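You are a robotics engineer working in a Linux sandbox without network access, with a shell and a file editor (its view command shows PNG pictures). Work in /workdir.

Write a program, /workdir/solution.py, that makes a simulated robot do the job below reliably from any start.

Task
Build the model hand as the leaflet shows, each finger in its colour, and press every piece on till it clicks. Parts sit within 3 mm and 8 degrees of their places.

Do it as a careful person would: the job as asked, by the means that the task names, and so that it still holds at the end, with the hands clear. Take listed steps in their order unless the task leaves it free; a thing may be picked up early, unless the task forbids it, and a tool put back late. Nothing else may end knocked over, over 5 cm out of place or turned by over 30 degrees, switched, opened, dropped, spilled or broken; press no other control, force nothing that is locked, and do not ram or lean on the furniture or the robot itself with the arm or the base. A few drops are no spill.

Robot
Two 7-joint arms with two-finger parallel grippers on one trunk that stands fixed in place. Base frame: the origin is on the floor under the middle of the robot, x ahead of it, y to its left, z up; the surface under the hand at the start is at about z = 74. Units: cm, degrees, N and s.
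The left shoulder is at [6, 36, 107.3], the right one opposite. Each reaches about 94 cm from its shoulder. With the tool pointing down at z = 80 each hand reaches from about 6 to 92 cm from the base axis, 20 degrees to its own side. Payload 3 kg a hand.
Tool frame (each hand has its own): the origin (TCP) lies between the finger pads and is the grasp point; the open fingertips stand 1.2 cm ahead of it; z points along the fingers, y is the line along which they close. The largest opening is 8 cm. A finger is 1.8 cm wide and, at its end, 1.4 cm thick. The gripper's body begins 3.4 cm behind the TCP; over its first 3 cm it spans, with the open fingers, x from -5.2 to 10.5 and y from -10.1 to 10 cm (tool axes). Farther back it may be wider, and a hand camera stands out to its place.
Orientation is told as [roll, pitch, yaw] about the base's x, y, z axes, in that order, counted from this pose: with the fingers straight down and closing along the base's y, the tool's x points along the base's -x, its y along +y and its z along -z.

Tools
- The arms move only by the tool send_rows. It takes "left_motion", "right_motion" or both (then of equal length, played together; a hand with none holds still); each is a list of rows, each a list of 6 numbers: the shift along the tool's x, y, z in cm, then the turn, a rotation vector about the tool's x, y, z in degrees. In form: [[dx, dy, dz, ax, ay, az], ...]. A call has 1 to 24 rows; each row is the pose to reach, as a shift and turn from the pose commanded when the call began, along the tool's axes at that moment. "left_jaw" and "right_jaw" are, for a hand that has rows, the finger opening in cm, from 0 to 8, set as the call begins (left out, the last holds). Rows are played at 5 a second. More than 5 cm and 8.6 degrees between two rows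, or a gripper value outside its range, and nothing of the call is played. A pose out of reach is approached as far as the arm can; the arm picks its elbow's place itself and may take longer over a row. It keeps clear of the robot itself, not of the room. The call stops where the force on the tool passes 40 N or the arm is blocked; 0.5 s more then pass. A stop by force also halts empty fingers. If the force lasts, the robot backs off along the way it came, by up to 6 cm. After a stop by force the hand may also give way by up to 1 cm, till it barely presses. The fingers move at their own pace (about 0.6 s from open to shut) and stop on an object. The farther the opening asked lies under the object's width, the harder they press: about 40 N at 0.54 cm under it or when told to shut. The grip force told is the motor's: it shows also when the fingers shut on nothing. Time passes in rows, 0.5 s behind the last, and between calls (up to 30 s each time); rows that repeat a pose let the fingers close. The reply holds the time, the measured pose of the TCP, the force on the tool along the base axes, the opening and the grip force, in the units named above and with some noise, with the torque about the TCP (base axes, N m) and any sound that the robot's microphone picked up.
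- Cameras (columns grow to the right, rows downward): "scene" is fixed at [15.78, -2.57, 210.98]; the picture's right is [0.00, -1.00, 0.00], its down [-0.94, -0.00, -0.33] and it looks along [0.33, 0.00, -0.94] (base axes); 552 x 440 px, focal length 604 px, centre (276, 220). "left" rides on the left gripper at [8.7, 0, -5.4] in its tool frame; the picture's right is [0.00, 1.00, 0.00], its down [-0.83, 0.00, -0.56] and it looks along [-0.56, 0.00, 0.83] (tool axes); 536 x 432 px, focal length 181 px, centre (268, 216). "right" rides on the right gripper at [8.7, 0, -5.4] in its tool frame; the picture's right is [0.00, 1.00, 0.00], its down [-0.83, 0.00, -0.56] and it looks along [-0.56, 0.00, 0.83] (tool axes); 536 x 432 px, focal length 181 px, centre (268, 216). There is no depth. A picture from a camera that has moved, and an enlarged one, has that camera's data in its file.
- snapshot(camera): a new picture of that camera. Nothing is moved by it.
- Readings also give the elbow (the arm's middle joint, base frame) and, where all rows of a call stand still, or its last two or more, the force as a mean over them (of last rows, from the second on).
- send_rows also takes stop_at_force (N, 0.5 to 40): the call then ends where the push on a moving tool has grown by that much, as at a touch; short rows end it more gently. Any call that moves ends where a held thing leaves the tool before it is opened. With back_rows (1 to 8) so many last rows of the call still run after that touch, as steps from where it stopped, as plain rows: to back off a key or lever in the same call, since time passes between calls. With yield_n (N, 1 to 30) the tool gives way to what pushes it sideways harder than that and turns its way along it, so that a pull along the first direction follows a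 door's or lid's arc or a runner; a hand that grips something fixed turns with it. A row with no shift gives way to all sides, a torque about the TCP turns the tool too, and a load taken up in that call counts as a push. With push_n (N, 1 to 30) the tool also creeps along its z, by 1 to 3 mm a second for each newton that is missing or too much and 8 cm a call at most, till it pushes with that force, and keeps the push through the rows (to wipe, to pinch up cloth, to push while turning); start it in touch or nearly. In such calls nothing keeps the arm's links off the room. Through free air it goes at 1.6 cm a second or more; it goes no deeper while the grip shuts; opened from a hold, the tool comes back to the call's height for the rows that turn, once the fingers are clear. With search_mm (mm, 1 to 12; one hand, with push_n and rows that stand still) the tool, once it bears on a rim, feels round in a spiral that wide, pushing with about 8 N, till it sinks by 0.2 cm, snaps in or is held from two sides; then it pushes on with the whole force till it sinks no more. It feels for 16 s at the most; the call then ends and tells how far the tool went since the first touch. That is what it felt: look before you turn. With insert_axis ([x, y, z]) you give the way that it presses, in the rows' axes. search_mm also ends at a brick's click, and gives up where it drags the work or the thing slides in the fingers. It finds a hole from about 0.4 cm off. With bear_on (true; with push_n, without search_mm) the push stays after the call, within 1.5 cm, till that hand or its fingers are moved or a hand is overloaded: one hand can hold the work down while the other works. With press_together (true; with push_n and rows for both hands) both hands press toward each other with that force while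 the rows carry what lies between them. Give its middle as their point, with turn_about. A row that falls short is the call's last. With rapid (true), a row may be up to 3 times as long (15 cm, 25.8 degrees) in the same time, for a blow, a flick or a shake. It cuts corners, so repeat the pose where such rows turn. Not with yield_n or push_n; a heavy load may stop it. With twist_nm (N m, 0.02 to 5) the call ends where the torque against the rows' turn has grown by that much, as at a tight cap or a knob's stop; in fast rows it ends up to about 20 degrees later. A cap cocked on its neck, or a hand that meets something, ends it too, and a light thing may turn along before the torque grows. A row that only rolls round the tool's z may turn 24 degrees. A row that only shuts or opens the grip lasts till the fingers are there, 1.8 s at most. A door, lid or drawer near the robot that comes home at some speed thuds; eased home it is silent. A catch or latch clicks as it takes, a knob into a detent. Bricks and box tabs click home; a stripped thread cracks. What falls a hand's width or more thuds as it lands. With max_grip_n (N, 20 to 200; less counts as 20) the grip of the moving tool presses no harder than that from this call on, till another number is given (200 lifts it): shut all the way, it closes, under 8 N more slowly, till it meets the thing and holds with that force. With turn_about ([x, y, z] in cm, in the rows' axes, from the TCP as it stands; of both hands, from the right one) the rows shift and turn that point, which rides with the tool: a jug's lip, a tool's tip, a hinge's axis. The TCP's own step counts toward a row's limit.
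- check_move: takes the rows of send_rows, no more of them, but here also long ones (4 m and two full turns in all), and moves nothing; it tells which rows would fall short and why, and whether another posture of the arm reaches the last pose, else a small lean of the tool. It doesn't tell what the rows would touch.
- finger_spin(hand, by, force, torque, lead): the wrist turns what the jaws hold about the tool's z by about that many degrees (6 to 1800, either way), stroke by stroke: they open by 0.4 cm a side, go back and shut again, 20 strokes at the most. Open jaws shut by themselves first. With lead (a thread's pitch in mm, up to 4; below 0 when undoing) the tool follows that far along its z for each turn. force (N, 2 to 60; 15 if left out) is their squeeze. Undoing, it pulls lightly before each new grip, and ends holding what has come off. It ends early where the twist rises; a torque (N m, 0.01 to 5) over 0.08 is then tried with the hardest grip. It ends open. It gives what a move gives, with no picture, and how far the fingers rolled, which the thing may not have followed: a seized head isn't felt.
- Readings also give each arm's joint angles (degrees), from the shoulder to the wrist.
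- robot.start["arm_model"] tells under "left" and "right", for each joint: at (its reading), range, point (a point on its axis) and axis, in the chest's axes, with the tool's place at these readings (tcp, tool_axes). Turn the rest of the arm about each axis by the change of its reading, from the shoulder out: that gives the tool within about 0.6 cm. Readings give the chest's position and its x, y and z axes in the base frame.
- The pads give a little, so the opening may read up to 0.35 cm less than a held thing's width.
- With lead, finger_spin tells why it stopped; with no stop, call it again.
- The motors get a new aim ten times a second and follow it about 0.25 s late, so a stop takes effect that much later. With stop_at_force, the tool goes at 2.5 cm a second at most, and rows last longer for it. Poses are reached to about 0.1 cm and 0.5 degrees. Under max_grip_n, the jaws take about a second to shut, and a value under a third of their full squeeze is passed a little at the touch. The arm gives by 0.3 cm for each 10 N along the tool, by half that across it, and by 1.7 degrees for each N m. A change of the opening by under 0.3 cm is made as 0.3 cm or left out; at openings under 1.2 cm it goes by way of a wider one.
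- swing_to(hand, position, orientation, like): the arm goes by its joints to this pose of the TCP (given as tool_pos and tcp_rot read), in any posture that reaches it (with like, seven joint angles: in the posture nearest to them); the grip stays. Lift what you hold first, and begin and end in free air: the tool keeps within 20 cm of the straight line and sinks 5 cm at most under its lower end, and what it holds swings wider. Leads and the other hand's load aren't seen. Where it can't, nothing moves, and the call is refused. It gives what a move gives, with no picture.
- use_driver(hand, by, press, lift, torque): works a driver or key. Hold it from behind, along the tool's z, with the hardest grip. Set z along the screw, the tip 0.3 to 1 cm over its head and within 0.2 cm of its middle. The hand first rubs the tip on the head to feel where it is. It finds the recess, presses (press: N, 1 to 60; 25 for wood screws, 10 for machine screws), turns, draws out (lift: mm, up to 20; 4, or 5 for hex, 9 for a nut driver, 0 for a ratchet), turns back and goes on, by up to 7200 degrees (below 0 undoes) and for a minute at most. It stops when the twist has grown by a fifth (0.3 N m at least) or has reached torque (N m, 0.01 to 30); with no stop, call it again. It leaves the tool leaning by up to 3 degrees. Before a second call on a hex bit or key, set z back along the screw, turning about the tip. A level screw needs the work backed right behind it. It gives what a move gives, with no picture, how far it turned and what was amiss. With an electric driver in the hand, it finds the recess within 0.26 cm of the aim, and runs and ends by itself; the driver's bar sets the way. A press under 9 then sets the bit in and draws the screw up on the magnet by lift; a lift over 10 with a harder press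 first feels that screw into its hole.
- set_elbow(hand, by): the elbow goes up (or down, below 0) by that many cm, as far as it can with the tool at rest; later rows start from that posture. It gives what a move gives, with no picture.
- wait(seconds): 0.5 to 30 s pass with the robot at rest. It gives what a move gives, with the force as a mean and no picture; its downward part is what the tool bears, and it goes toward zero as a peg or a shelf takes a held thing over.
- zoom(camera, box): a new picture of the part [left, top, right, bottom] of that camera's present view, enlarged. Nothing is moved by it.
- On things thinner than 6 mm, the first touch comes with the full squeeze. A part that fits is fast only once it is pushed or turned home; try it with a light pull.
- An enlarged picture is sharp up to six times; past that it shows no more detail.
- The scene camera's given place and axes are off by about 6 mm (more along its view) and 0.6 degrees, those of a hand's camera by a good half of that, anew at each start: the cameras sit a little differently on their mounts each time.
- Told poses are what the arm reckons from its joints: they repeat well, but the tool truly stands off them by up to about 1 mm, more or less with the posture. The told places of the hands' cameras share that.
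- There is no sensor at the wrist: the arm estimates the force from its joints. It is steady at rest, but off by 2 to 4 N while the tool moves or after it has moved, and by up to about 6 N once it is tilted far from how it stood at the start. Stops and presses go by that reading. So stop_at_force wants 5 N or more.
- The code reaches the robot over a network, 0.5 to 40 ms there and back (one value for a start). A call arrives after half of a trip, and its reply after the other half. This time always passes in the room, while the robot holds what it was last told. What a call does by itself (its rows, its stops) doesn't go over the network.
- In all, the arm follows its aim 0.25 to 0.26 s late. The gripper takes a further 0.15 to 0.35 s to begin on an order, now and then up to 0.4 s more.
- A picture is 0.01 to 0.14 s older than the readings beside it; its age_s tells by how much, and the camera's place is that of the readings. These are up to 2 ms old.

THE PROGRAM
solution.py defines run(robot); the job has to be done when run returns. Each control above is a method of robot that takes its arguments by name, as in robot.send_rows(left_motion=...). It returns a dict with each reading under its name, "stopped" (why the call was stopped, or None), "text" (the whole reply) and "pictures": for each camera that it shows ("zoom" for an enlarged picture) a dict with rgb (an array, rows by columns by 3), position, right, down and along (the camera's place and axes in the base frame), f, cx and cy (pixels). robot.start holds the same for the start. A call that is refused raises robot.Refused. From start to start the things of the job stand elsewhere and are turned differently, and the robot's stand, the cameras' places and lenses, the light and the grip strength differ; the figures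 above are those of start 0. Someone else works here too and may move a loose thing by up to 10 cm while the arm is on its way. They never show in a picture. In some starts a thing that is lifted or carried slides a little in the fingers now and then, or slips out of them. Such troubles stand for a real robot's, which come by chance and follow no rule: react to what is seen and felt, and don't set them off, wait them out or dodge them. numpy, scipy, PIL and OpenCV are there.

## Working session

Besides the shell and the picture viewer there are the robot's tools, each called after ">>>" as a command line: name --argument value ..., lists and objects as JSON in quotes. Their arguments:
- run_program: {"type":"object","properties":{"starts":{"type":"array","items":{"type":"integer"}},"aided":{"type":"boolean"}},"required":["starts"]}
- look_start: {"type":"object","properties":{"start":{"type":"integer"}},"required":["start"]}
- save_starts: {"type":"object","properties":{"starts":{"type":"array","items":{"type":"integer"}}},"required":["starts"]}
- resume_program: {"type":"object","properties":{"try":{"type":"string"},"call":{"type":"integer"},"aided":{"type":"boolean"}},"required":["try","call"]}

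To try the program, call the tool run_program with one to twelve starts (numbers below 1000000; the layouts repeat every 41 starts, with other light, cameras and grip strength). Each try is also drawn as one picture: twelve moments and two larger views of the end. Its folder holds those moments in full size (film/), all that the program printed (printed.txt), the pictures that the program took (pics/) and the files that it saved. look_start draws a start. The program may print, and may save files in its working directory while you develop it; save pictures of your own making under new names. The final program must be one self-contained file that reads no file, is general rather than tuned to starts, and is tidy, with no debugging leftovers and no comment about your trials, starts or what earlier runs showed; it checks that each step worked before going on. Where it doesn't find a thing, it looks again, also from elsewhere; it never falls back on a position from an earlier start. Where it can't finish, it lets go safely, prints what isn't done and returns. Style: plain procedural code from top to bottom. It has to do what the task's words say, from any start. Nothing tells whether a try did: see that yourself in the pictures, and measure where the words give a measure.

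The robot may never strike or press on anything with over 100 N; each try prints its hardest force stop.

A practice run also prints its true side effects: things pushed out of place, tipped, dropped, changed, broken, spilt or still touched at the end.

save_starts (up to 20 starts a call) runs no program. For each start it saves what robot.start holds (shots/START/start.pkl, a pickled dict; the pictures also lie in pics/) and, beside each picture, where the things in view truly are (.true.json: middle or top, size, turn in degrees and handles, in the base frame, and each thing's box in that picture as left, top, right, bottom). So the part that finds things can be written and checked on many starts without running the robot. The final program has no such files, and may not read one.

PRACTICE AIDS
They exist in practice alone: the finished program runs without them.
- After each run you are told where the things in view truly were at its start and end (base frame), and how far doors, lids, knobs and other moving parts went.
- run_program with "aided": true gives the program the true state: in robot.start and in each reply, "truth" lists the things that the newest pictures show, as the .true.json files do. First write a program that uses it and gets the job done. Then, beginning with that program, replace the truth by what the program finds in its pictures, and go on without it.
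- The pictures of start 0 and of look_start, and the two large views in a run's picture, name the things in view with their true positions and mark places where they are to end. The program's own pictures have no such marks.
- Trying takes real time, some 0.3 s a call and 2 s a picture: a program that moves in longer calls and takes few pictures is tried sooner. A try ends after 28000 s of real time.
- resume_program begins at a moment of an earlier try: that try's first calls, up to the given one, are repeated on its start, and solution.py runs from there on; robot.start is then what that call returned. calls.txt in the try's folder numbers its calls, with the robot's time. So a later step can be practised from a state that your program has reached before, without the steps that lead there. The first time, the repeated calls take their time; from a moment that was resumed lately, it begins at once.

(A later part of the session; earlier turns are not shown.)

View /workdir/runs/058_start767/film.png

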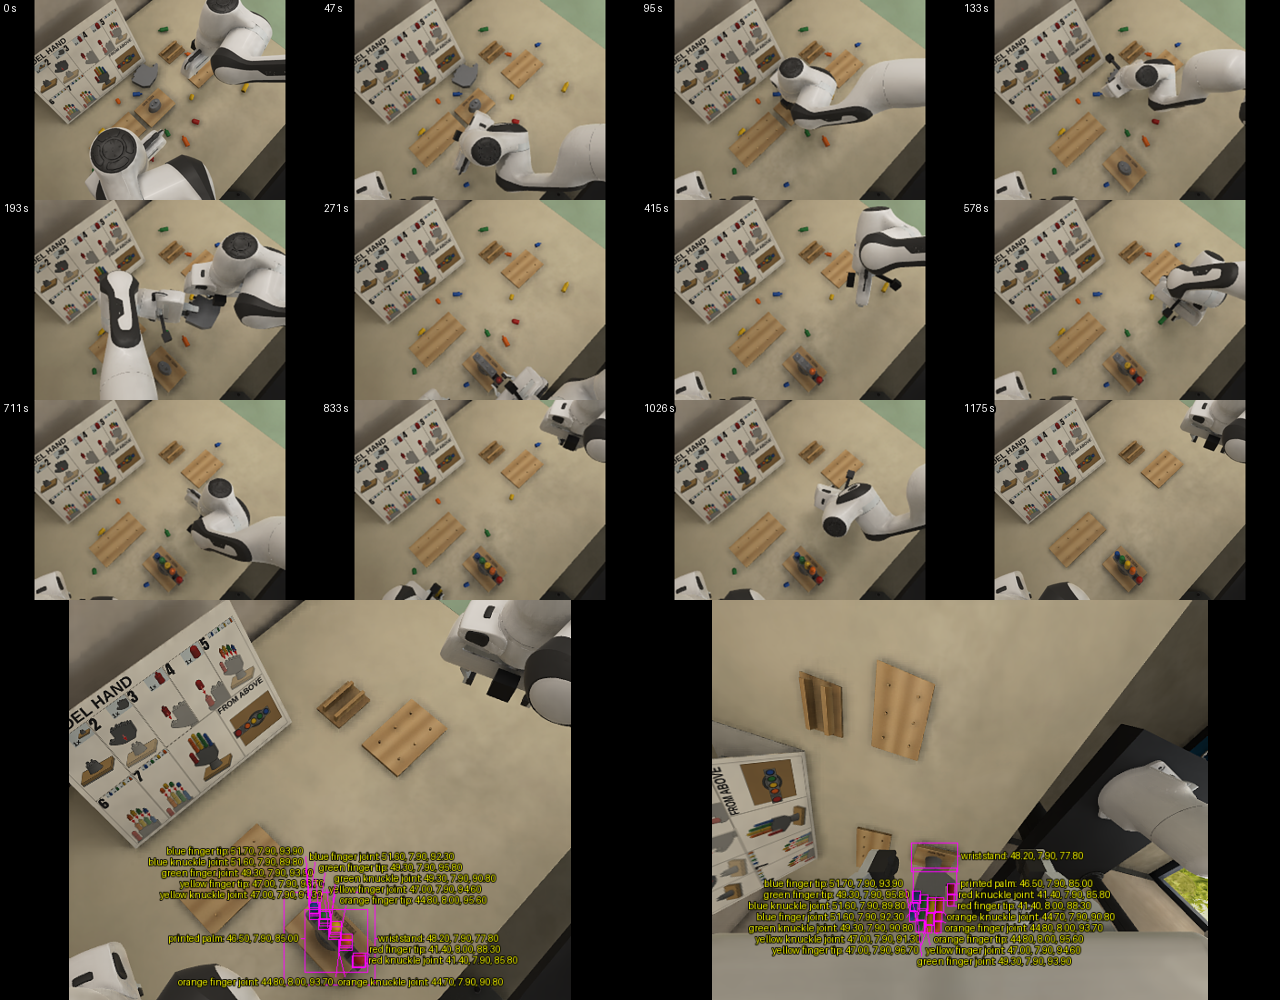

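>>> run_program --starts '[779,781,785,788,791,794,798,800,806,810,814,819]' --aided false

```text
start 779: the program ran to its end; ended at 973 s after 722 calls; force stops 0; side effects: none; picture: runs/059_start779/film.png
truly, at the start (base frame, cm): wrist stand middle [55.3, -4.6, 77.8], turned -148.0 degrees; printed palm middle [88.7, -25.2, 75.2], turned 135.0 degrees; red knuckle joint middle [62.0, 34.4, 75.0], turned 57.0 degrees; red finger tip middle [73.3, -7.9, 74.9], turned 170.0 degrees; orange knuckle joint middle [76.1, 7.9, 74.9], turned -56.0 degrees; orange finger joint middle [68.4, -2.6, 74.9], turned 2.0 degrees; orange finger tip middle [73.0, 16.3, 74.8], turned -172.0 degrees; yellow knuckle joint middle [60.5, -17.9, 74.9], turned 86.0 degrees; yellow finger joint middle [78.0, 14.1, 74.9], turned -46.0 degrees; yellow finger tip middle [69.9, -15.9, 74.8], turned -98.0 degrees; green knuckle joint middle [50.5, -22.5, 74.9], turned -157.0 degrees; green finger joint middle [51.9, 24.9, 74.9], turned 143.0 degrees; green finger tip middle [70.6, 10.4, 74.8], turned -73.0 degrees; blue knuckle joint middle [75.8, -13.9, 74.9], turned 118.0 degrees; blue finger joint middle [55.9, -39.3, 74.8], turned 149.0 degrees; blue finger tip middle [68.0, 5.3, 74.7], turned -64.0 degrees
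truly, at the end (base frame, cm): wrist stand middle [48.0, -2.1, 77.8], turned -1.0 degrees; printed palm middle [46.3, -2.1, 85.0], turned 0.0 degrees; red knuckle joint middle [41.3, -2.1, 85.8], turned 93.0 degrees; red finger tip middle [41.3, -2.1, 88.3], turned 57.0 degrees; orange knuckle joint middle [44.6, -2.1, 90.8], turned -53.0 degrees; orange finger joint middle [44.6, -2.2, 93.7], turned -84.0 degrees; orange finger tip middle [44.6, -2.2, 95.6], turned 81.0 degrees; yellow knuckle joint middle [46.9, -2.1, 91.3], turned -90.0 degrees; yellow finger joint middle [46.9, -2.1, 94.6], turned -84.0 degrees; yellow finger tip middle [46.9, -2.1, 96.7], turned -91.0 degrees; green knuckle joint middle [49.2, -2.1, 90.8], turned -87.0 degrees; green finger joint middle [49.2, -2.1, 93.9], turned -126.0 degrees; green finger tip middle [49.2, -2.1, 95.8], turned -89.0 degrees; blue knuckle joint middle [51.5, -2.2, 89.8], turned -86.0 degrees; blue finger joint middle [51.5, -2.2, 92.3], turned -84.0 degrees; blue finger tip middle [51.5, -2.2, 93.9], turned -81.0 degrees
The model hand is built.

start 781: the program ran to its end; ended at 978 s after 706 calls; force stops 0; side effects: none; picture: runs/059_start781/film.png
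truly, at the start (base frame, cm): wrist stand middle [57.8, -9.4, 77.8], turned 136.0 degrees; printed palm middle [72.2, -41.7, 75.2], turned -82.0 degrees; red knuckle joint middle [81.9, -7.5, 75.0], turned -62.0 degrees; red finger tip middle [78.3, 23.0, 74.9], turned 164.0 degrees; orange knuckle joint middle [54.4, 8.8, 74.9], turned 147.0 degrees; orange finger joint middle [83.0, -22.5, 74.9], turned 106.0 degrees; orange finger tip middle [66.7, 28.1, 74.8], turned 159.0 degrees; yellow knuckle joint middle [60.4, -34.2, 75.8], turned -25.0 degrees; yellow finger joint middle [57.1, 2.6, 74.9], turned -175.0 degrees; yellow finger tip middle [74.0, -26.9, 74.8], turned 5.0 degrees; green knuckle joint middle [79.1, -15.1, 74.9], turned 110.0 degrees; green finger joint middle [75.1, -1.4, 74.9], turned -78.0 degrees; green finger tip middle [80.0, 14.2, 74.8], turned -21.0 degrees; blue knuckle joint middle [75.4, -21.8, 74.9], turned 140.0 degrees; blue finger joint middle [59.1, -42.2, 74.8], turned 109.0 degrees; blue finger tip middle [69.1, -10.0, 74.7], turned 154.0 degrees
truly, at the end (base frame, cm): wrist stand middle [47.9, -10.1, 77.8], turned 0.0 degrees; printed palm middle [46.2, -10.1, 85.0], turned 0.0 degrees; red knuckle joint middle [41.1, -10.0, 85.8], turned 77.0 degrees; red finger tip middle [41.1, -10.0, 88.3], turned 59.0 degrees; orange knuckle joint middle [44.5, -10.1, 90.8], turned -60.0 degrees; orange finger joint middle [44.5, -10.1, 93.7], turned -92.0 degrees; orange finger tip middle [44.5, -10.1, 95.6], turned 106.0 degrees; yellow knuckle joint middle [46.8, -10.1, 91.3], turned -88.0 degrees; yellow finger joint middle [46.8, -10.0, 94.6], turned -86.0 degrees; yellow finger tip middle [46.8, -10.0, 96.7], turned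 -90.0 degrees; green knuckle joint middle [49.1, -10.1, 90.8], turned -166.0 degrees; green finger joint middle [49.1, -10.1, 93.9], turned -89.0 degrees; green finger tip middle [49.1, -10.0, 95.8], turned -84.0 degrees; blue knuckle joint middle [51.4, -10.1, 89.8], turned -87.0 degrees; blue finger joint middle [51.4, -10.1, 92.3], turned -89.0 degrees; blue finger tip middle [51.4, -10.1, 93.9], turned -81.0 degrees
green knuckle: it is not where it was seen
The model hand is built.

start 785: the program ran to its end; ended at 956 s after 687 calls; force stops 0; side effects: none; picture: runs/059_start785/film.png
truly, at the start (base frame, cm): wrist stand middle [60.8, -8.0, 77.8], turned 2.0 degrees; printed palm middle [46.8, -24.9, 75.2], turned 62.0 degrees; red knuckle joint middle [76.0, -7.2, 75.0], turned -21.0 degrees; red finger tip middle [57.2, 21.4, 74.9], turned -63.0 degrees; orange knuckle joint middle [53.9, 15.9, 74.9], turned 122.0 degrees; orange finger joint middle [90.6, -26.5, 74.9], turned 82.0 degrees; orange finger tip middle [77.2, 22.8, 74.8], turned 93.0 degrees; yellow knuckle joint middle [76.7, 0.7, 74.9], turned -170.0 degrees; yellow finger joint middle [66.2, 5.5, 74.9], turned 129.0 degrees; yellow finger tip middle [80.0, -44.1, 74.8], turned 20.0 degrees; green knuckle joint middle [74.3, -16.3, 74.9], turned -114.0 degrees; green finger joint middle [81.7, 13.0, 74.9], turned -78.0 degrees; green finger tip middle [58.1, 29.7, 74.8], turned 31.0 degrees; blue knuckle joint middle [62.7, -17.6, 74.9], turned -149.0 degrees; blue finger joint middle [71.3, -30.0, 75.7], turned 18.0 degrees; blue finger tip middle [47.5, 9.7, 74.7], turned 73.0 degrees
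truly, at the end (base frame, cm): wrist stand middle [47.9, -3.9, 77.8], turned 0.0 degrees; printed palm middle [46.2, -3.9, 85.0], turned 0.0 degrees; red knuckle joint middle [41.1, -3.9, 85.8], turned 84.0 degrees; red finger tip middle [41.1, -3.9, 88.3], turned 60.0 degrees; orange knuckle joint middle [44.5, -3.9, 90.8], turned 21.0 degrees; orange finger joint middle [44.5, -3.9, 93.7], turned 89.0 degrees; orange finger tip middle [44.5, -3.9, 95.6], turned 117.0 degrees; yellow knuckle joint middle [46.8, -3.9, 91.3], turned -90.0 degrees; yellow finger joint middle [46.8, -3.8, 94.6], turned -97.0 degrees; yellow finger tip middle [46.8, -3.8, 96.7], turned -92.0 degrees; green knuckle joint middle [49.1, -3.9, 90.8], turned -93.0 degrees; green finger joint middle [49.1, -3.9, 93.9], turned -93.0 degrees; green finger tip middle [49.1, -3.9, 95.8], turned -92.0 degrees; blue knuckle joint middle [51.4, -3.9, 89.8], turned -93.0 degrees; blue finger joint middle [51.4, -3.9, 92.3], turned -86.0 degrees; blue finger tip middle [51.4, -3.9, 93.9], turned -79.0 degrees
orange knuckle: it slipped out of the fingers
The model hand is built.

start 788: the program ran to its end; ended at 1559 s after 1085 calls; force stops 0; side effects: none; picture: runs/059_start788/film.png
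truly, at the start (base frame, cm): wrist stand middle [54.8, -14.0, 77.8], turned 88.0 degrees; printed palm middle [81.0, -42.9, 75.2], turned -62.0 degrees; red knuckle joint middle [80.6, -7.9, 75.0], turned 98.0 degrees; red finger tip middle [57.8, 7.7, 74.9], turned 47.0 degrees; orange knuckle joint middle [74.5, 14.5, 75.8], turned 167.0 degrees; orange finger joint middle [72.8, -20.3, 74.9], turned -16.0 degrees; orange finger tip middle [59.0, 10.9, 74.8], turned 155.0 degrees; yellow knuckle joint middle [57.0, -26.8, 74.9], turned -122.0 degrees; yellow finger joint middle [79.2, -2.7, 74.9], turned -97.0 degrees; yellow finger tip middle [80.0, -14.0, 74.8], turned -66.0 degrees; green knuckle joint middle [91.2, -29.1, 74.9], turned 60.0 degrees; green finger joint middle [79.1, 14.7, 75.1], turned -98.0 degrees; green finger tip middle [56.1, -1.8, 74.8], turned 67.0 degrees; blue knuckle joint middle [74.5, -28.8, 74.9], turned 142.0 degrees; blue finger joint middle [68.7, -19.1, 74.8], turned -154.0 degrees; blue finger tip middle [71.6, -3.3, 74.7], turned 73.0 degrees
truly, at the end (base frame, cm): wrist stand middle [48.1, -10.2, 77.8], turned -2.0 degrees; printed palm middle [46.4, -10.1, 85.0], turned -2.0 degrees; red knuckle joint middle [41.3, -10.0, 85.8], turned 81.0 degrees; red finger tip middle [41.3, -10.0, 88.3], turned -85.0 degrees; orange knuckle joint middle [44.6, -10.1, 90.8], turned -67.0 degrees; orange finger joint middle [44.6, -10.1, 93.7], turned -125.0 degrees; orange finger tip middle [44.7, -10.1, 95.6], turned 101.0 degrees; yellow knuckle joint middle [46.9, -10.1, 91.3], turned -89.0 degrees; yellow finger joint middle [46.9, -10.1, 94.6], turned -77.0 degrees; yellow finger tip middle [46.9, -10.1, 96.7], turned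 -88.0 degrees; green knuckle joint middle [49.3, -10.2, 90.8], turned -93.0 degrees; green finger joint middle [49.3, -10.2, 93.9], turned 57.0 degrees; green finger tip middle [49.3, -10.2, 95.8], turned -91.0 degrees; blue knuckle joint middle [51.5, -10.3, 89.8], turned -56.0 degrees; blue finger joint middle [51.5, -10.3, 92.3], turned 17.0 degrees; blue finger tip middle [51.5, -10.3, 93.9], turned -93.0 degrees
red knuckle: it is not where it was seen
blue knuckle: it slipped out of the fingers
blue knuckle: it doesn't show in the fingers as it should
green middle: it slipped out of the fingers
green middle: it is not where it was seen
The model hand is built.

start 791: the program ran to its end; ended at 1050 s after 742 calls; force stops 0; side effects: none; picture: runs/059_start791/film.png
truly, at the start (base frame, cm): wrist stand middle [67.6, -1.6, 77.8], turned -149.0 degrees; printed palm middle [92.9, -25.9, 75.5], turned -125.0 degrees; red knuckle joint middle [83.4, 13.8, 75.0], turned -99.0 degrees; red finger tip middle [79.5, 27.1, 74.9], turned 144.0 degrees; orange knuckle joint middle [82.7, -0.9, 74.9], turned -70.0 degrees; orange finger joint middle [56.2, -22.5, 74.9], turned 117.0 degrees; orange finger tip middle [76.6, 18.7, 74.8], turned -37.0 degrees; yellow knuckle joint middle [81.5, 4.5, 74.9], turned 102.0 degrees; yellow finger joint middle [64.5, 16.4, 75.8], turned -166.0 degrees; yellow finger tip middle [54.4, -13.1, 74.8], turned 110.0 degrees; green knuckle joint middle [74.7, -40.4, 74.9], turned 105.0 degrees; green finger joint middle [61.8, 28.7, 75.8], turned -65.0 degrees; green finger tip middle [60.4, 10.9, 75.7], turned -104.0 degrees; blue knuckle joint middle [57.4, -40.1, 74.9], turned 84.0 degrees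; blue finger joint middle [77.1, -16.8, 74.8], turned 39.0 degrees; blue finger tip middle [42.1, 14.0, 74.7], turned -30.0 degrees
truly, at the end (base frame, cm): wrist stand middle [47.8, 0.1, 77.8], turned 0.0 degrees; printed palm middle [46.1, 0.0, 85.0], turned 1.0 degrees; red knuckle joint middle [41.0, 0.0, 85.8], turned 97.0 degrees; red finger tip middle [41.0, 0.0, 88.3], turned 57.0 degrees; orange knuckle joint middle [44.4, 0.0, 90.8], turned -97.0 degrees; orange finger joint middle [44.4, 0.0, 93.7], turned 58.0 degrees; orange finger tip middle [44.4, 0.0, 95.6], turned 91.0 degrees; yellow knuckle joint middle [46.7, 0.0, 91.3], turned -90.0 degrees; yellow finger joint middle [46.7, 0.0, 94.6], turned -88.0 degrees; yellow finger tip middle [46.7, 0.0, 96.7], turned -95.0 degrees; green knuckle joint middle [49.0, 0.1, 90.8], turned -90.0 degrees; green finger joint middle [49.0, 0.1, 93.9], turned -91.0 degrees; green finger tip middle [49.0, 0.1, 95.8], turned -88.0 degrees; blue knuckle joint middle [51.3, 0.1, 89.8], turned -93.0 degrees; blue finger joint middle [51.3, 0.2, 92.3], turned -91.0 degrees; blue finger tip middle [51.3, 0.2, 93.9], turned -92.0 degrees
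The model hand is built.

start 794: the program ran to its end; ended at 156 s after 53 calls; force stops 0; side effects: none; picture: runs/059_start794/film.png
truly, at the start (base frame, cm): wrist stand middle [52.7, 3.0, 77.8], turned -118.0 degrees; printed palm middle [68.6, -7.7, 75.2], turned -111.0 degrees; red knuckle joint middle [53.5, -12.2, 75.0], turned 73.0 degrees; red finger tip middle [73.5, 23.5, 75.8], turned -134.0 degrees; orange knuckle joint middle [60.5, 23.8, 74.9], turned 115.0 degrees; orange finger joint middle [62.6, -23.2, 74.9], turned 154.0 degrees; orange finger tip middle [74.7, 29.2, 74.8], turned 93.0 degrees; yellow knuckle joint middle [76.7, -46.8, 74.9], turned -16.0 degrees; yellow finger joint middle [67.9, 21.3, 75.8], turned 43.0 degrees; yellow finger tip middle [62.3, -17.5, 74.8], turned -107.0 degrees; green knuckle joint middle [76.1, -2.8, 74.9], turned -4.0 degrees; green finger joint middle [83.0, -9.8, 74.9], turned -144.0 degrees; green finger tip middle [44.8, 17.7, 74.8], turned 122.0 degrees; blue knuckle joint middle [61.4, -10.8, 74.9], turned -16.0 degrees; blue finger joint middle [72.3, -21.0, 74.8], turned -55.0 degrees; blue finger tip middle [52.8, 14.8, 74.7], turned 42.0 degrees
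truly, at the end (base frame, cm): wrist stand middle [52.7, 3.0, 77.8], turned -118.0 degrees; printed palm middle [68.6, -7.7, 75.2], turned -111.0 degrees; red knuckle joint middle [53.5, -12.2, 75.0], turned 73.0 degrees; red finger tip middle [73.5, 23.5, 75.8], turned -134.0 degrees; orange knuckle joint middle [60.5, 23.8, 74.9], turned 115.0 degrees; orange finger joint middle [62.6, -23.2, 74.9], turned 154.0 degrees; orange finger tip middle [74.7, 29.2, 74.8], turned 93.0 degrees; yellow knuckle joint middle [76.7, -46.8, 74.9], turned -16.0 degrees; yellow finger joint middle [67.9, 21.3, 75.8], turned 43.0 degrees; yellow finger tip middle [62.3, -17.5, 74.8], turned -107.0 degrees; green knuckle joint middle [76.1, -2.8, 74.9], turned -4.0 degrees; green finger joint middle [83.0, -9.8, 74.9], turned -144.0 degrees; green finger tip middle [44.8, 17.7, 74.8], turned 122.0 degrees; blue knuckle joint middle [61.4, -10.8, 74.9], turned -16.0 degrees; blue finger joint middle [72.3, -21.0, 74.8], turned -55.0 degrees; blue finger tip middle [52.8, 14.8, 74.7], turned 42.0 degrees
stand: no way there for the left hand
stand: no way there for the left hand
stand: no way there for the left hand
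stand: no way there for the left hand
stand: no way there for the left hand
stand: the left hand didn't get there: out of reach
stand: the left hand didn't get there: out of reach
stand: the left hand didn't get there: out of reach
stand: the left hand didn't get there: out of reach
stand: the left hand didn't get there: out of reach
left hand: the left hand didn't get there: out of reach
Not done: stand, palm, red knuckle, red tip, orange knuckle, yellow knuckle, green knuckle, blue knuckle, orange middle, yellow middle, green middle, blue middle, orange tip, yellow tip, green tip, blue tip, last check

start 798: the program ran to its end; ended at 1252 s after 851 calls; force stops 0; side effects: none; picture: runs/059_start798/film.png
truly, at the start (base frame, cm): wrist stand middle [68.2, -8.0, 77.8], turned -18.0 degrees; printed palm middle [81.4, -6.9, 75.2], turned -101.0 degrees; red knuckle joint middle [55.5, -4.9, 75.0], turned 131.0 degrees; red finger tip middle [60.1, 7.7, 74.9], turned -85.0 degrees; orange knuckle joint middle [81.8, 12.4, 74.9], turned 171.0 degrees; orange finger joint middle [82.6, -39.3, 74.9], turned 162.0 degrees; orange finger tip middle [66.5, 31.2, 74.8], turned 9.0 degrees; yellow knuckle joint middle [64.5, -26.9, 75.8], turned 23.0 degrees; yellow finger joint middle [59.0, 15.8, 74.9], turned 145.0 degrees; yellow finger tip middle [73.7, -21.8, 74.8], turned 154.0 degrees; green knuckle joint middle [47.0, -15.9, 74.9], turned 8.0 degrees; green finger joint middle [70.7, 26.2, 74.9], turned 2.0 degrees; green finger tip middle [49.1, 4.6, 74.8], turned 24.0 degrees; blue knuckle joint middle [58.8, -42.8, 74.9], turned -30.0 degrees; blue finger joint middle [60.7, 3.9, 74.8], turned 54.0 degrees; blue finger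 tip middle [53.1, -16.1, 74.7], turned -166.0 degrees
truly, at the end (base frame, cm): wrist stand middle [45.1, -4.1, 77.8], turned 0.0 degrees; printed palm middle [43.4, -4.1, 85.0], turned 0.0 degrees; red knuckle joint middle [38.4, -4.1, 85.8], turned 85.0 degrees; red finger tip middle [38.4, -4.1, 88.3], turned 79.0 degrees; orange knuckle joint middle [41.7, -4.1, 90.8], turned -43.0 degrees; orange finger joint middle [41.7, -4.1, 93.7], turned -125.0 degrees; orange finger tip middle [41.7, -4.1, 95.6], turned 122.0 degrees; yellow knuckle joint middle [44.0, -4.0, 91.3], turned -95.0 degrees; yellow finger joint middle [44.0, -4.0, 94.6], turned -75.0 degrees; yellow finger tip middle [43.9, -3.9, 96.7], turned -95.0 degrees; green knuckle joint middle [46.3, -4.0, 90.8], turned -89.0 degrees; green finger joint middle [46.3, -4.0, 93.9], turned -84.0 degrees; green finger tip middle [46.3, -4.0, 95.8], turned -88.0 degrees; blue knuckle joint middle [48.6, -4.0, 89.8], turned -92.0 degrees; blue finger joint middle [48.6, -4.0, 92.3], turned -90.0 degrees; blue finger tip middle [48.6, -4.0, 93.9], turned -87.0 degrees
orange middle: the fingers shut without it
The model hand is built.

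start 800: the program ran to its end; ended at 500 s after 393 calls; force stops 0; side effects: none; picture: runs/059_start800/film.png
truly, at the start (base frame, cm): wrist stand middle [67.5, -2.9, 77.8], turned -93.0 degrees; printed palm middle [88.3, -16.4, 75.6], turned -19.0 degrees; red knuckle joint middle [67.4, 10.4, 75.0], turned -44.0 degrees; red finger tip middle [80.0, 6.9, 74.9], turned -139.0 degrees; orange knuckle joint middle [82.4, 17.1, 74.9], turned -35.0 degrees; orange finger joint middle [54.4, 3.3, 74.9], turned -24.0 degrees; orange finger tip middle [78.3, 34.9, 74.8], turned 77.0 degrees; yellow knuckle joint middle [74.4, -13.7, 75.0], turned 46.0 degrees; yellow finger joint middle [56.7, 7.2, 74.9], turned -28.0 degrees; yellow finger tip middle [76.6, -32.5, 74.8], turned 123.0 degrees; green knuckle joint middle [76.5, -1.5, 74.9], turned 2.0 degrees; green finger joint middle [81.7, -5.2, 74.9], turned 129.0 degrees; green finger tip middle [58.8, 28.7, 74.8], turned -141.0 degrees; blue knuckle joint middle [67.9, -35.6, 74.9], turned -151.0 degrees; blue finger joint middle [57.7, -9.6, 74.8], turned 104.0 degrees; blue finger tip middle [76.4, -8.7, 74.7], turned -55.0 degrees
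truly, at the end (base frame, cm): wrist stand middle [48.2, -10.1, 77.8], turned 0.0 degrees; printed palm middle [97.6, -16.9, 75.2], turned -15.0 degrees; red knuckle joint middle [67.4, 10.4, 75.0], turned -44.0 degrees; red finger tip middle [80.0, 6.9, 74.9], turned -139.0 degrees; orange knuckle joint middle [82.4, 17.1, 74.9], turned -35.0 degrees; orange finger joint middle [54.4, 3.3, 74.9], turned -24.0 degrees; orange finger tip middle [78.3, 34.9, 74.8], turned 77.0 degrees; yellow knuckle joint middle [74.4, -13.7, 75.0], turned 46.0 degrees; yellow finger joint middle [56.7, 7.2, 74.9], turned -28.0 degrees; yellow finger tip middle [76.6, -32.5, 74.8], turned 123.0 degrees; green knuckle joint middle [76.5, -1.5, 74.9], turned 2.0 degrees; green finger joint middle [81.7, -5.2, 74.9], turned 129.0 degrees; green finger tip middle [58.8, 28.7, 74.8], turned -141.0 degrees; blue knuckle joint middle [67.9, -35.6, 74.9], turned -151.0 degrees; blue finger joint middle [50.4, -26.4, 74.9], turned -7.0 degrees; blue finger tip middle [76.4, -8.7, 74.7], turned -55.0 degrees
palm: it is out of reach
palm: it is out of reach
palm: it is out of reach
palm: it is out of reach
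palm: it is out of reach
palm: it is out of reach
palm: it is out of reach
palm: it is out of reach
palm: it is out of reach
palm: it is out of reach
Not done: palm, red knuckle, red tip, orange knuckle, yellow knuckle, green knuckle, blue knuckle, orange middle, yellow middle, green middle, blue middle, orange tip, yellow tip, green tip, blue tip, last check

start 806: the program ran to its end; ended at 1473 s after 1184 calls; force stops 1, the hardest at 40 N; side effects: none; picture: runs/059_start806/film.png
truly, at the start (base frame, cm): wrist stand middle [60.9, -12.7, 77.8], turned 83.0 degrees; printed palm middle [89.8, -27.9, 75.5], turned 94.0 degrees; red knuckle joint middle [76.6, 10.4, 75.0], turned 84.0 degrees; red finger tip middle [82.6, 6.6, 74.9], turned 156.0 degrees; orange knuckle joint middle [79.9, 18.0, 74.9], turned -66.0 degrees; orange finger joint middle [66.9, -38.0, 75.8], turned -15.0 degrees; orange finger tip middle [72.7, 0.2, 74.8], turned -12.0 degrees; yellow knuckle joint middle [72.8, -38.3, 74.9], turned -160.0 degrees; yellow finger joint middle [83.7, -3.7, 74.9], turned -113.0 degrees; yellow finger tip middle [74.3, -6.9, 74.8], turned 153.0 degrees; green knuckle joint middle [51.1, -25.9, 74.9], turned -128.0 degrees; green finger joint middle [73.1, -16.3, 74.9], turned 122.0 degrees; green finger tip middle [52.4, 21.5, 74.8], turned 47.0 degrees; blue knuckle joint middle [77.5, -42.3, 74.9], turned -174.0 degrees; blue finger joint middle [71.5, -45.5, 74.8], turned 54.0 degrees; blue finger tip middle [58.6, 8.2, 74.7], turned 49.0 degrees
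truly, at the end (base frame, cm): wrist stand middle [47.8, -4.0, 77.8], turned 0.0 degrees; printed palm middle [46.1, -4.0, 85.0], turned 0.0 degrees; red knuckle joint middle [41.0, -4.0, 85.8], turned 86.0 degrees; red finger tip middle [41.1, -4.0, 88.3], turned 51.0 degrees; orange knuckle joint middle [44.4, -4.0, 90.8], turned -69.0 degrees; orange finger joint middle [44.4, -4.0, 93.7], turned -88.0 degrees; orange finger tip middle [44.5, -4.0, 95.6], turned 102.0 degrees; yellow knuckle joint middle [46.7, -4.0, 91.3], turned -93.0 degrees; yellow finger joint middle [46.7, -4.0, 94.6], turned -89.0 degrees; yellow finger tip middle [46.7, -4.0, 96.7], turned -89.0 degrees; green knuckle joint middle [49.0, -4.0, 90.8], turned -91.0 degrees; green finger joint middle [49.0, -4.0, 93.9], turned -91.0 degrees; blue knuckle joint middle [51.3, -4.0, 89.8], turned -104.0 degrees; blue finger joint middle [51.4, -4.0, 92.3], turned -93.0 degrees; blue finger tip middle [58.6, 8.2, 74.7], turned 49.0 degrees; dowel board middle [63.3, -30.1, 74.8], turned -89.0 degrees
palm: it is out of reach
palm: it is out of reach
palm: it is out of reach
palm: it is out of reach
palm: it is out of reach
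palm: it slipped out of the fingers
red tip: it slipped out of the fingers
green tip: it slipped out of the fingers
green tip: it doesn't show on the table
green tip: it doesn't show on the table
green tip: it doesn't show on the table
green tip: it doesn't show on the table
green tip: it doesn't show on the table
green tip: it doesn't show on the table
green tip: it doesn't show on the table
green tip: it doesn't show on the table
green tip: it doesn't show on the table
Not done: green tip, blue tip, last check

start 810: the program ran to its end; ended at 1108 s after 786 calls; force stops 1, the hardest at 40 N; side effects: none; picture: runs/059_start810/film.png
truly, at the start (base frame, cm): wrist stand middle [38.9, 13.5, 77.8], turned -95.0 degrees; printed palm middle [87.8, -21.2, 75.6], turned 38.0 degrees; red knuckle joint middle [77.4, 25.6, 75.0], turned -109.0 degrees; red finger tip middle [49.8, 11.7, 74.9], turned 33.0 degrees; orange knuckle joint middle [72.4, 5.6, 74.9], turned -86.0 degrees; orange finger joint middle [58.4, -3.7, 74.9], turned 28.0 degrees; orange finger tip middle [73.8, 20.4, 74.8], turned 146.0 degrees; yellow knuckle joint middle [78.5, 0.2, 74.9], turned 177.0 degrees; yellow finger joint middle [79.0, 16.9, 74.9], turned -159.0 degrees; yellow finger tip middle [70.3, -17.3, 74.8], turned 112.0 degrees; green knuckle joint middle [72.6, -5.8, 74.9], turned 96.0 degrees; green finger joint middle [78.0, 4.2, 74.9], turned 110.0 degrees; green finger tip middle [52.3, -1.0, 74.8], turned 72.0 degrees; blue knuckle joint middle [71.4, -31.9, 74.9], turned 66.0 degrees; blue finger joint middle [64.9, -21.6, 75.4], turned -74.0 degrees; blue finger tip middle [62.1, 1.0, 74.7], turned -111.0 degrees
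truly, at the end (base frame, cm): wrist stand middle [42.2, -2.0, 77.8], turned 0.0 degrees; printed palm middle [40.5, -2.0, 85.0], turned 0.0 degrees; red knuckle joint middle [35.4, -2.0, 85.8], turned 101.0 degrees; red finger tip middle [35.4, -2.0, 88.3], turned 113.0 degrees; orange knuckle joint middle [38.8, -2.0, 90.8], turned -75.0 degrees; orange finger joint middle [38.8, -2.0, 93.7], turned 54.0 degrees; orange finger tip middle [38.8, -2.1, 95.6], turned 111.0 degrees; yellow knuckle joint middle [41.0, -2.1, 91.3], turned -42.0 degrees; yellow finger joint middle [41.0, -2.1, 94.6], turned -44.0 degrees; yellow finger tip middle [41.0, -2.1, 96.7], turned -67.0 degrees; green knuckle joint middle [43.4, -2.1, 90.8], turned -96.0 degrees; green finger joint middle [43.4, -2.1, 93.9], turned -77.0 degrees; green finger tip middle [43.4, -2.1, 95.8], turned -85.0 degrees; blue knuckle joint middle [45.7, -2.1, 89.8], turned -98.0 degrees; blue finger joint middle [45.7, -2.1, 92.3], turned -90.0 degrees; blue finger tip middle [45.7, -2.1, 93.9], turned -84.0 degrees
The model hand is built.

start 814: the program ran to its end; ended at 924 s after 683 calls; force stops 0; side effects: none; picture: runs/059_start814/film.png
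truly, at the start (base frame, cm): wrist stand middle [63.3, 1.4, 77.8], turned -172.0 degrees; printed palm middle [81.6, -31.8, 75.2], turned 39.0 degrees; red knuckle joint middle [57.0, 15.0, 75.0], turned 64.0 degrees; red finger tip middle [79.0, 29.1, 74.9], turned -132.0 degrees; orange knuckle joint middle [49.2, 30.1, 74.9], turned 130.0 degrees; orange finger joint middle [65.1, -30.3, 74.9], turned 138.0 degrees; orange finger tip middle [50.1, 23.5, 74.8], turned 167.0 degrees; yellow knuckle joint middle [78.9, 2.4, 74.9], turned -76.0 degrees; yellow finger joint middle [68.4, 46.0, 74.9], turned 150.0 degrees; yellow finger tip middle [79.6, -4.3, 74.8], turned -107.0 degrees; green knuckle joint middle [49.3, -10.9, 74.9], turned 91.0 degrees; green finger joint middle [58.5, 21.4, 74.9], turned -164.0 degrees; green finger tip middle [81.2, 20.3, 74.8], turned 62.0 degrees; blue knuckle joint middle [75.1, -15.6, 74.9], turned 163.0 degrees; blue finger joint middle [75.0, -2.0, 74.8], turned -110.0 degrees; blue finger tip middle [71.4, 34.8, 75.6], turned -93.0 degrees
truly, at the end (base frame, cm): wrist stand middle [47.8, 1.9, 77.8], turned 0.0 degrees; printed palm middle [46.1, 1.9, 85.0], turned -1.0 degrees; red knuckle joint middle [41.0, 2.0, 85.8], turned 98.0 degrees; red finger tip middle [41.1, 2.0, 88.3], turned 62.0 degrees; orange knuckle joint middle [44.4, 1.9, 90.8], turned -82.0 degrees; orange finger joint middle [44.4, 1.9, 93.7], turned -98.0 degrees; orange finger tip middle [44.4, 1.9, 95.6], turned -90.0 degrees; yellow knuckle joint middle [46.7, 1.9, 91.3], turned -91.0 degrees; yellow finger joint middle [46.7, 1.9, 94.6], turned -87.0 degrees; yellow finger tip middle [46.7, 1.9, 96.7], turned -92.0 degrees; green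 knuckle joint middle [49.0, 1.9, 90.8], turned -89.0 degrees; green finger joint middle [49.0, 1.9, 93.9], turned -93.0 degrees; green finger tip middle [49.0, 1.9, 95.8], turned -93.0 degrees; blue knuckle joint middle [51.3, 1.9, 89.8], turned -96.0 degrees; blue finger joint middle [51.3, 1.9, 92.3], turned -88.0 degrees; blue finger tip middle [51.4, 1.9, 93.9], turned -91.0 degrees
green tip: the fingers shut without it
The model hand is built.

start 819: the program ran to its end; ended at 1309 s after 956 calls; force stops 0; side effects: none; picture: runs/059_start819/film.png
truly, at the start (base frame, cm): wrist stand middle [65.5, -10.0, 77.8], turned -90.0 degrees; printed palm middle [62.6, -51.2, 75.2], turned -154.0 degrees; red knuckle joint middle [54.2, 2.2, 75.0], turned 119.0 degrees; red finger tip middle [71.5, 21.6, 75.8], turned -77.0 degrees; orange knuckle joint middle [53.9, 14.5, 74.9], turned -76.0 degrees; orange finger joint middle [56.3, -35.3, 74.9], turned 178.0 degrees; orange finger tip middle [82.3, 4.1, 74.8], turned -179.0 degrees; yellow knuckle joint middle [79.9, -11.5, 74.9], turned -89.0 degrees; yellow finger joint middle [68.5, 25.0, 75.8], turned 43.0 degrees; yellow finger tip middle [55.4, -14.2, 74.8], turned -163.0 degrees; green knuckle joint middle [81.4, -39.0, 74.9], turned -78.0 degrees; green finger joint middle [73.1, -4.6, 74.9], turned 71.0 degrees; green finger tip middle [58.4, 3.6, 74.8], turned 111.0 degrees; blue knuckle joint middle [56.1, -23.4, 74.9], turned -70.0 degrees; blue finger joint middle [57.0, -44.8, 74.8], turned 96.0 degrees; blue finger tip middle [80.4, -3.9, 74.7], turned 10.0 degrees
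truly, at the end (base frame, cm): wrist stand middle [48.1, -6.0, 77.8], turned 0.0 degrees; printed palm middle [46.4, -6.0, 85.0], turned 0.0 degrees; red knuckle joint middle [41.3, -6.0, 85.8], turned 91.0 degrees; red finger tip middle [41.3, -6.0, 88.3], turned 48.0 degrees; orange knuckle joint middle [44.6, -6.0, 90.8], turned -66.0 degrees; orange finger joint middle [44.6, -6.0, 93.7], turned -81.0 degrees; orange finger tip middle [44.6, -6.0, 95.6], turned 21.0 degrees; yellow knuckle joint middle [46.9, -6.0, 91.3], turned -90.0 degrees; yellow finger joint middle [46.9, -6.0, 94.6], turned -156.0 degrees; yellow finger tip middle [46.9, -6.0, 96.7], turned -87.0 degrees; green knuckle joint middle [49.2, -6.0, 90.8], turned -91.0 degrees; green finger joint middle [49.2, -6.0, 93.9], turned -86.0 degrees; green finger tip middle [49.2, -5.9, 95.8], turned -85.0 degrees; blue knuckle joint middle [51.5, -6.0, 89.8], turned -92.0 degrees; blue finger joint middle [51.5, -6.0, 92.3], turned 13.0 degrees; blue finger tip middle [51.5, -6.0, 93.9], turned -127.0 degrees
green knuckle: it slipped out of the fingers
yellow middle: it slipped out of the fingers
blue middle: it slipped out of the fingers
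blue middle: it slipped out of the fingers
orange tip: it slipped out of the fingers
The model hand is built.
```

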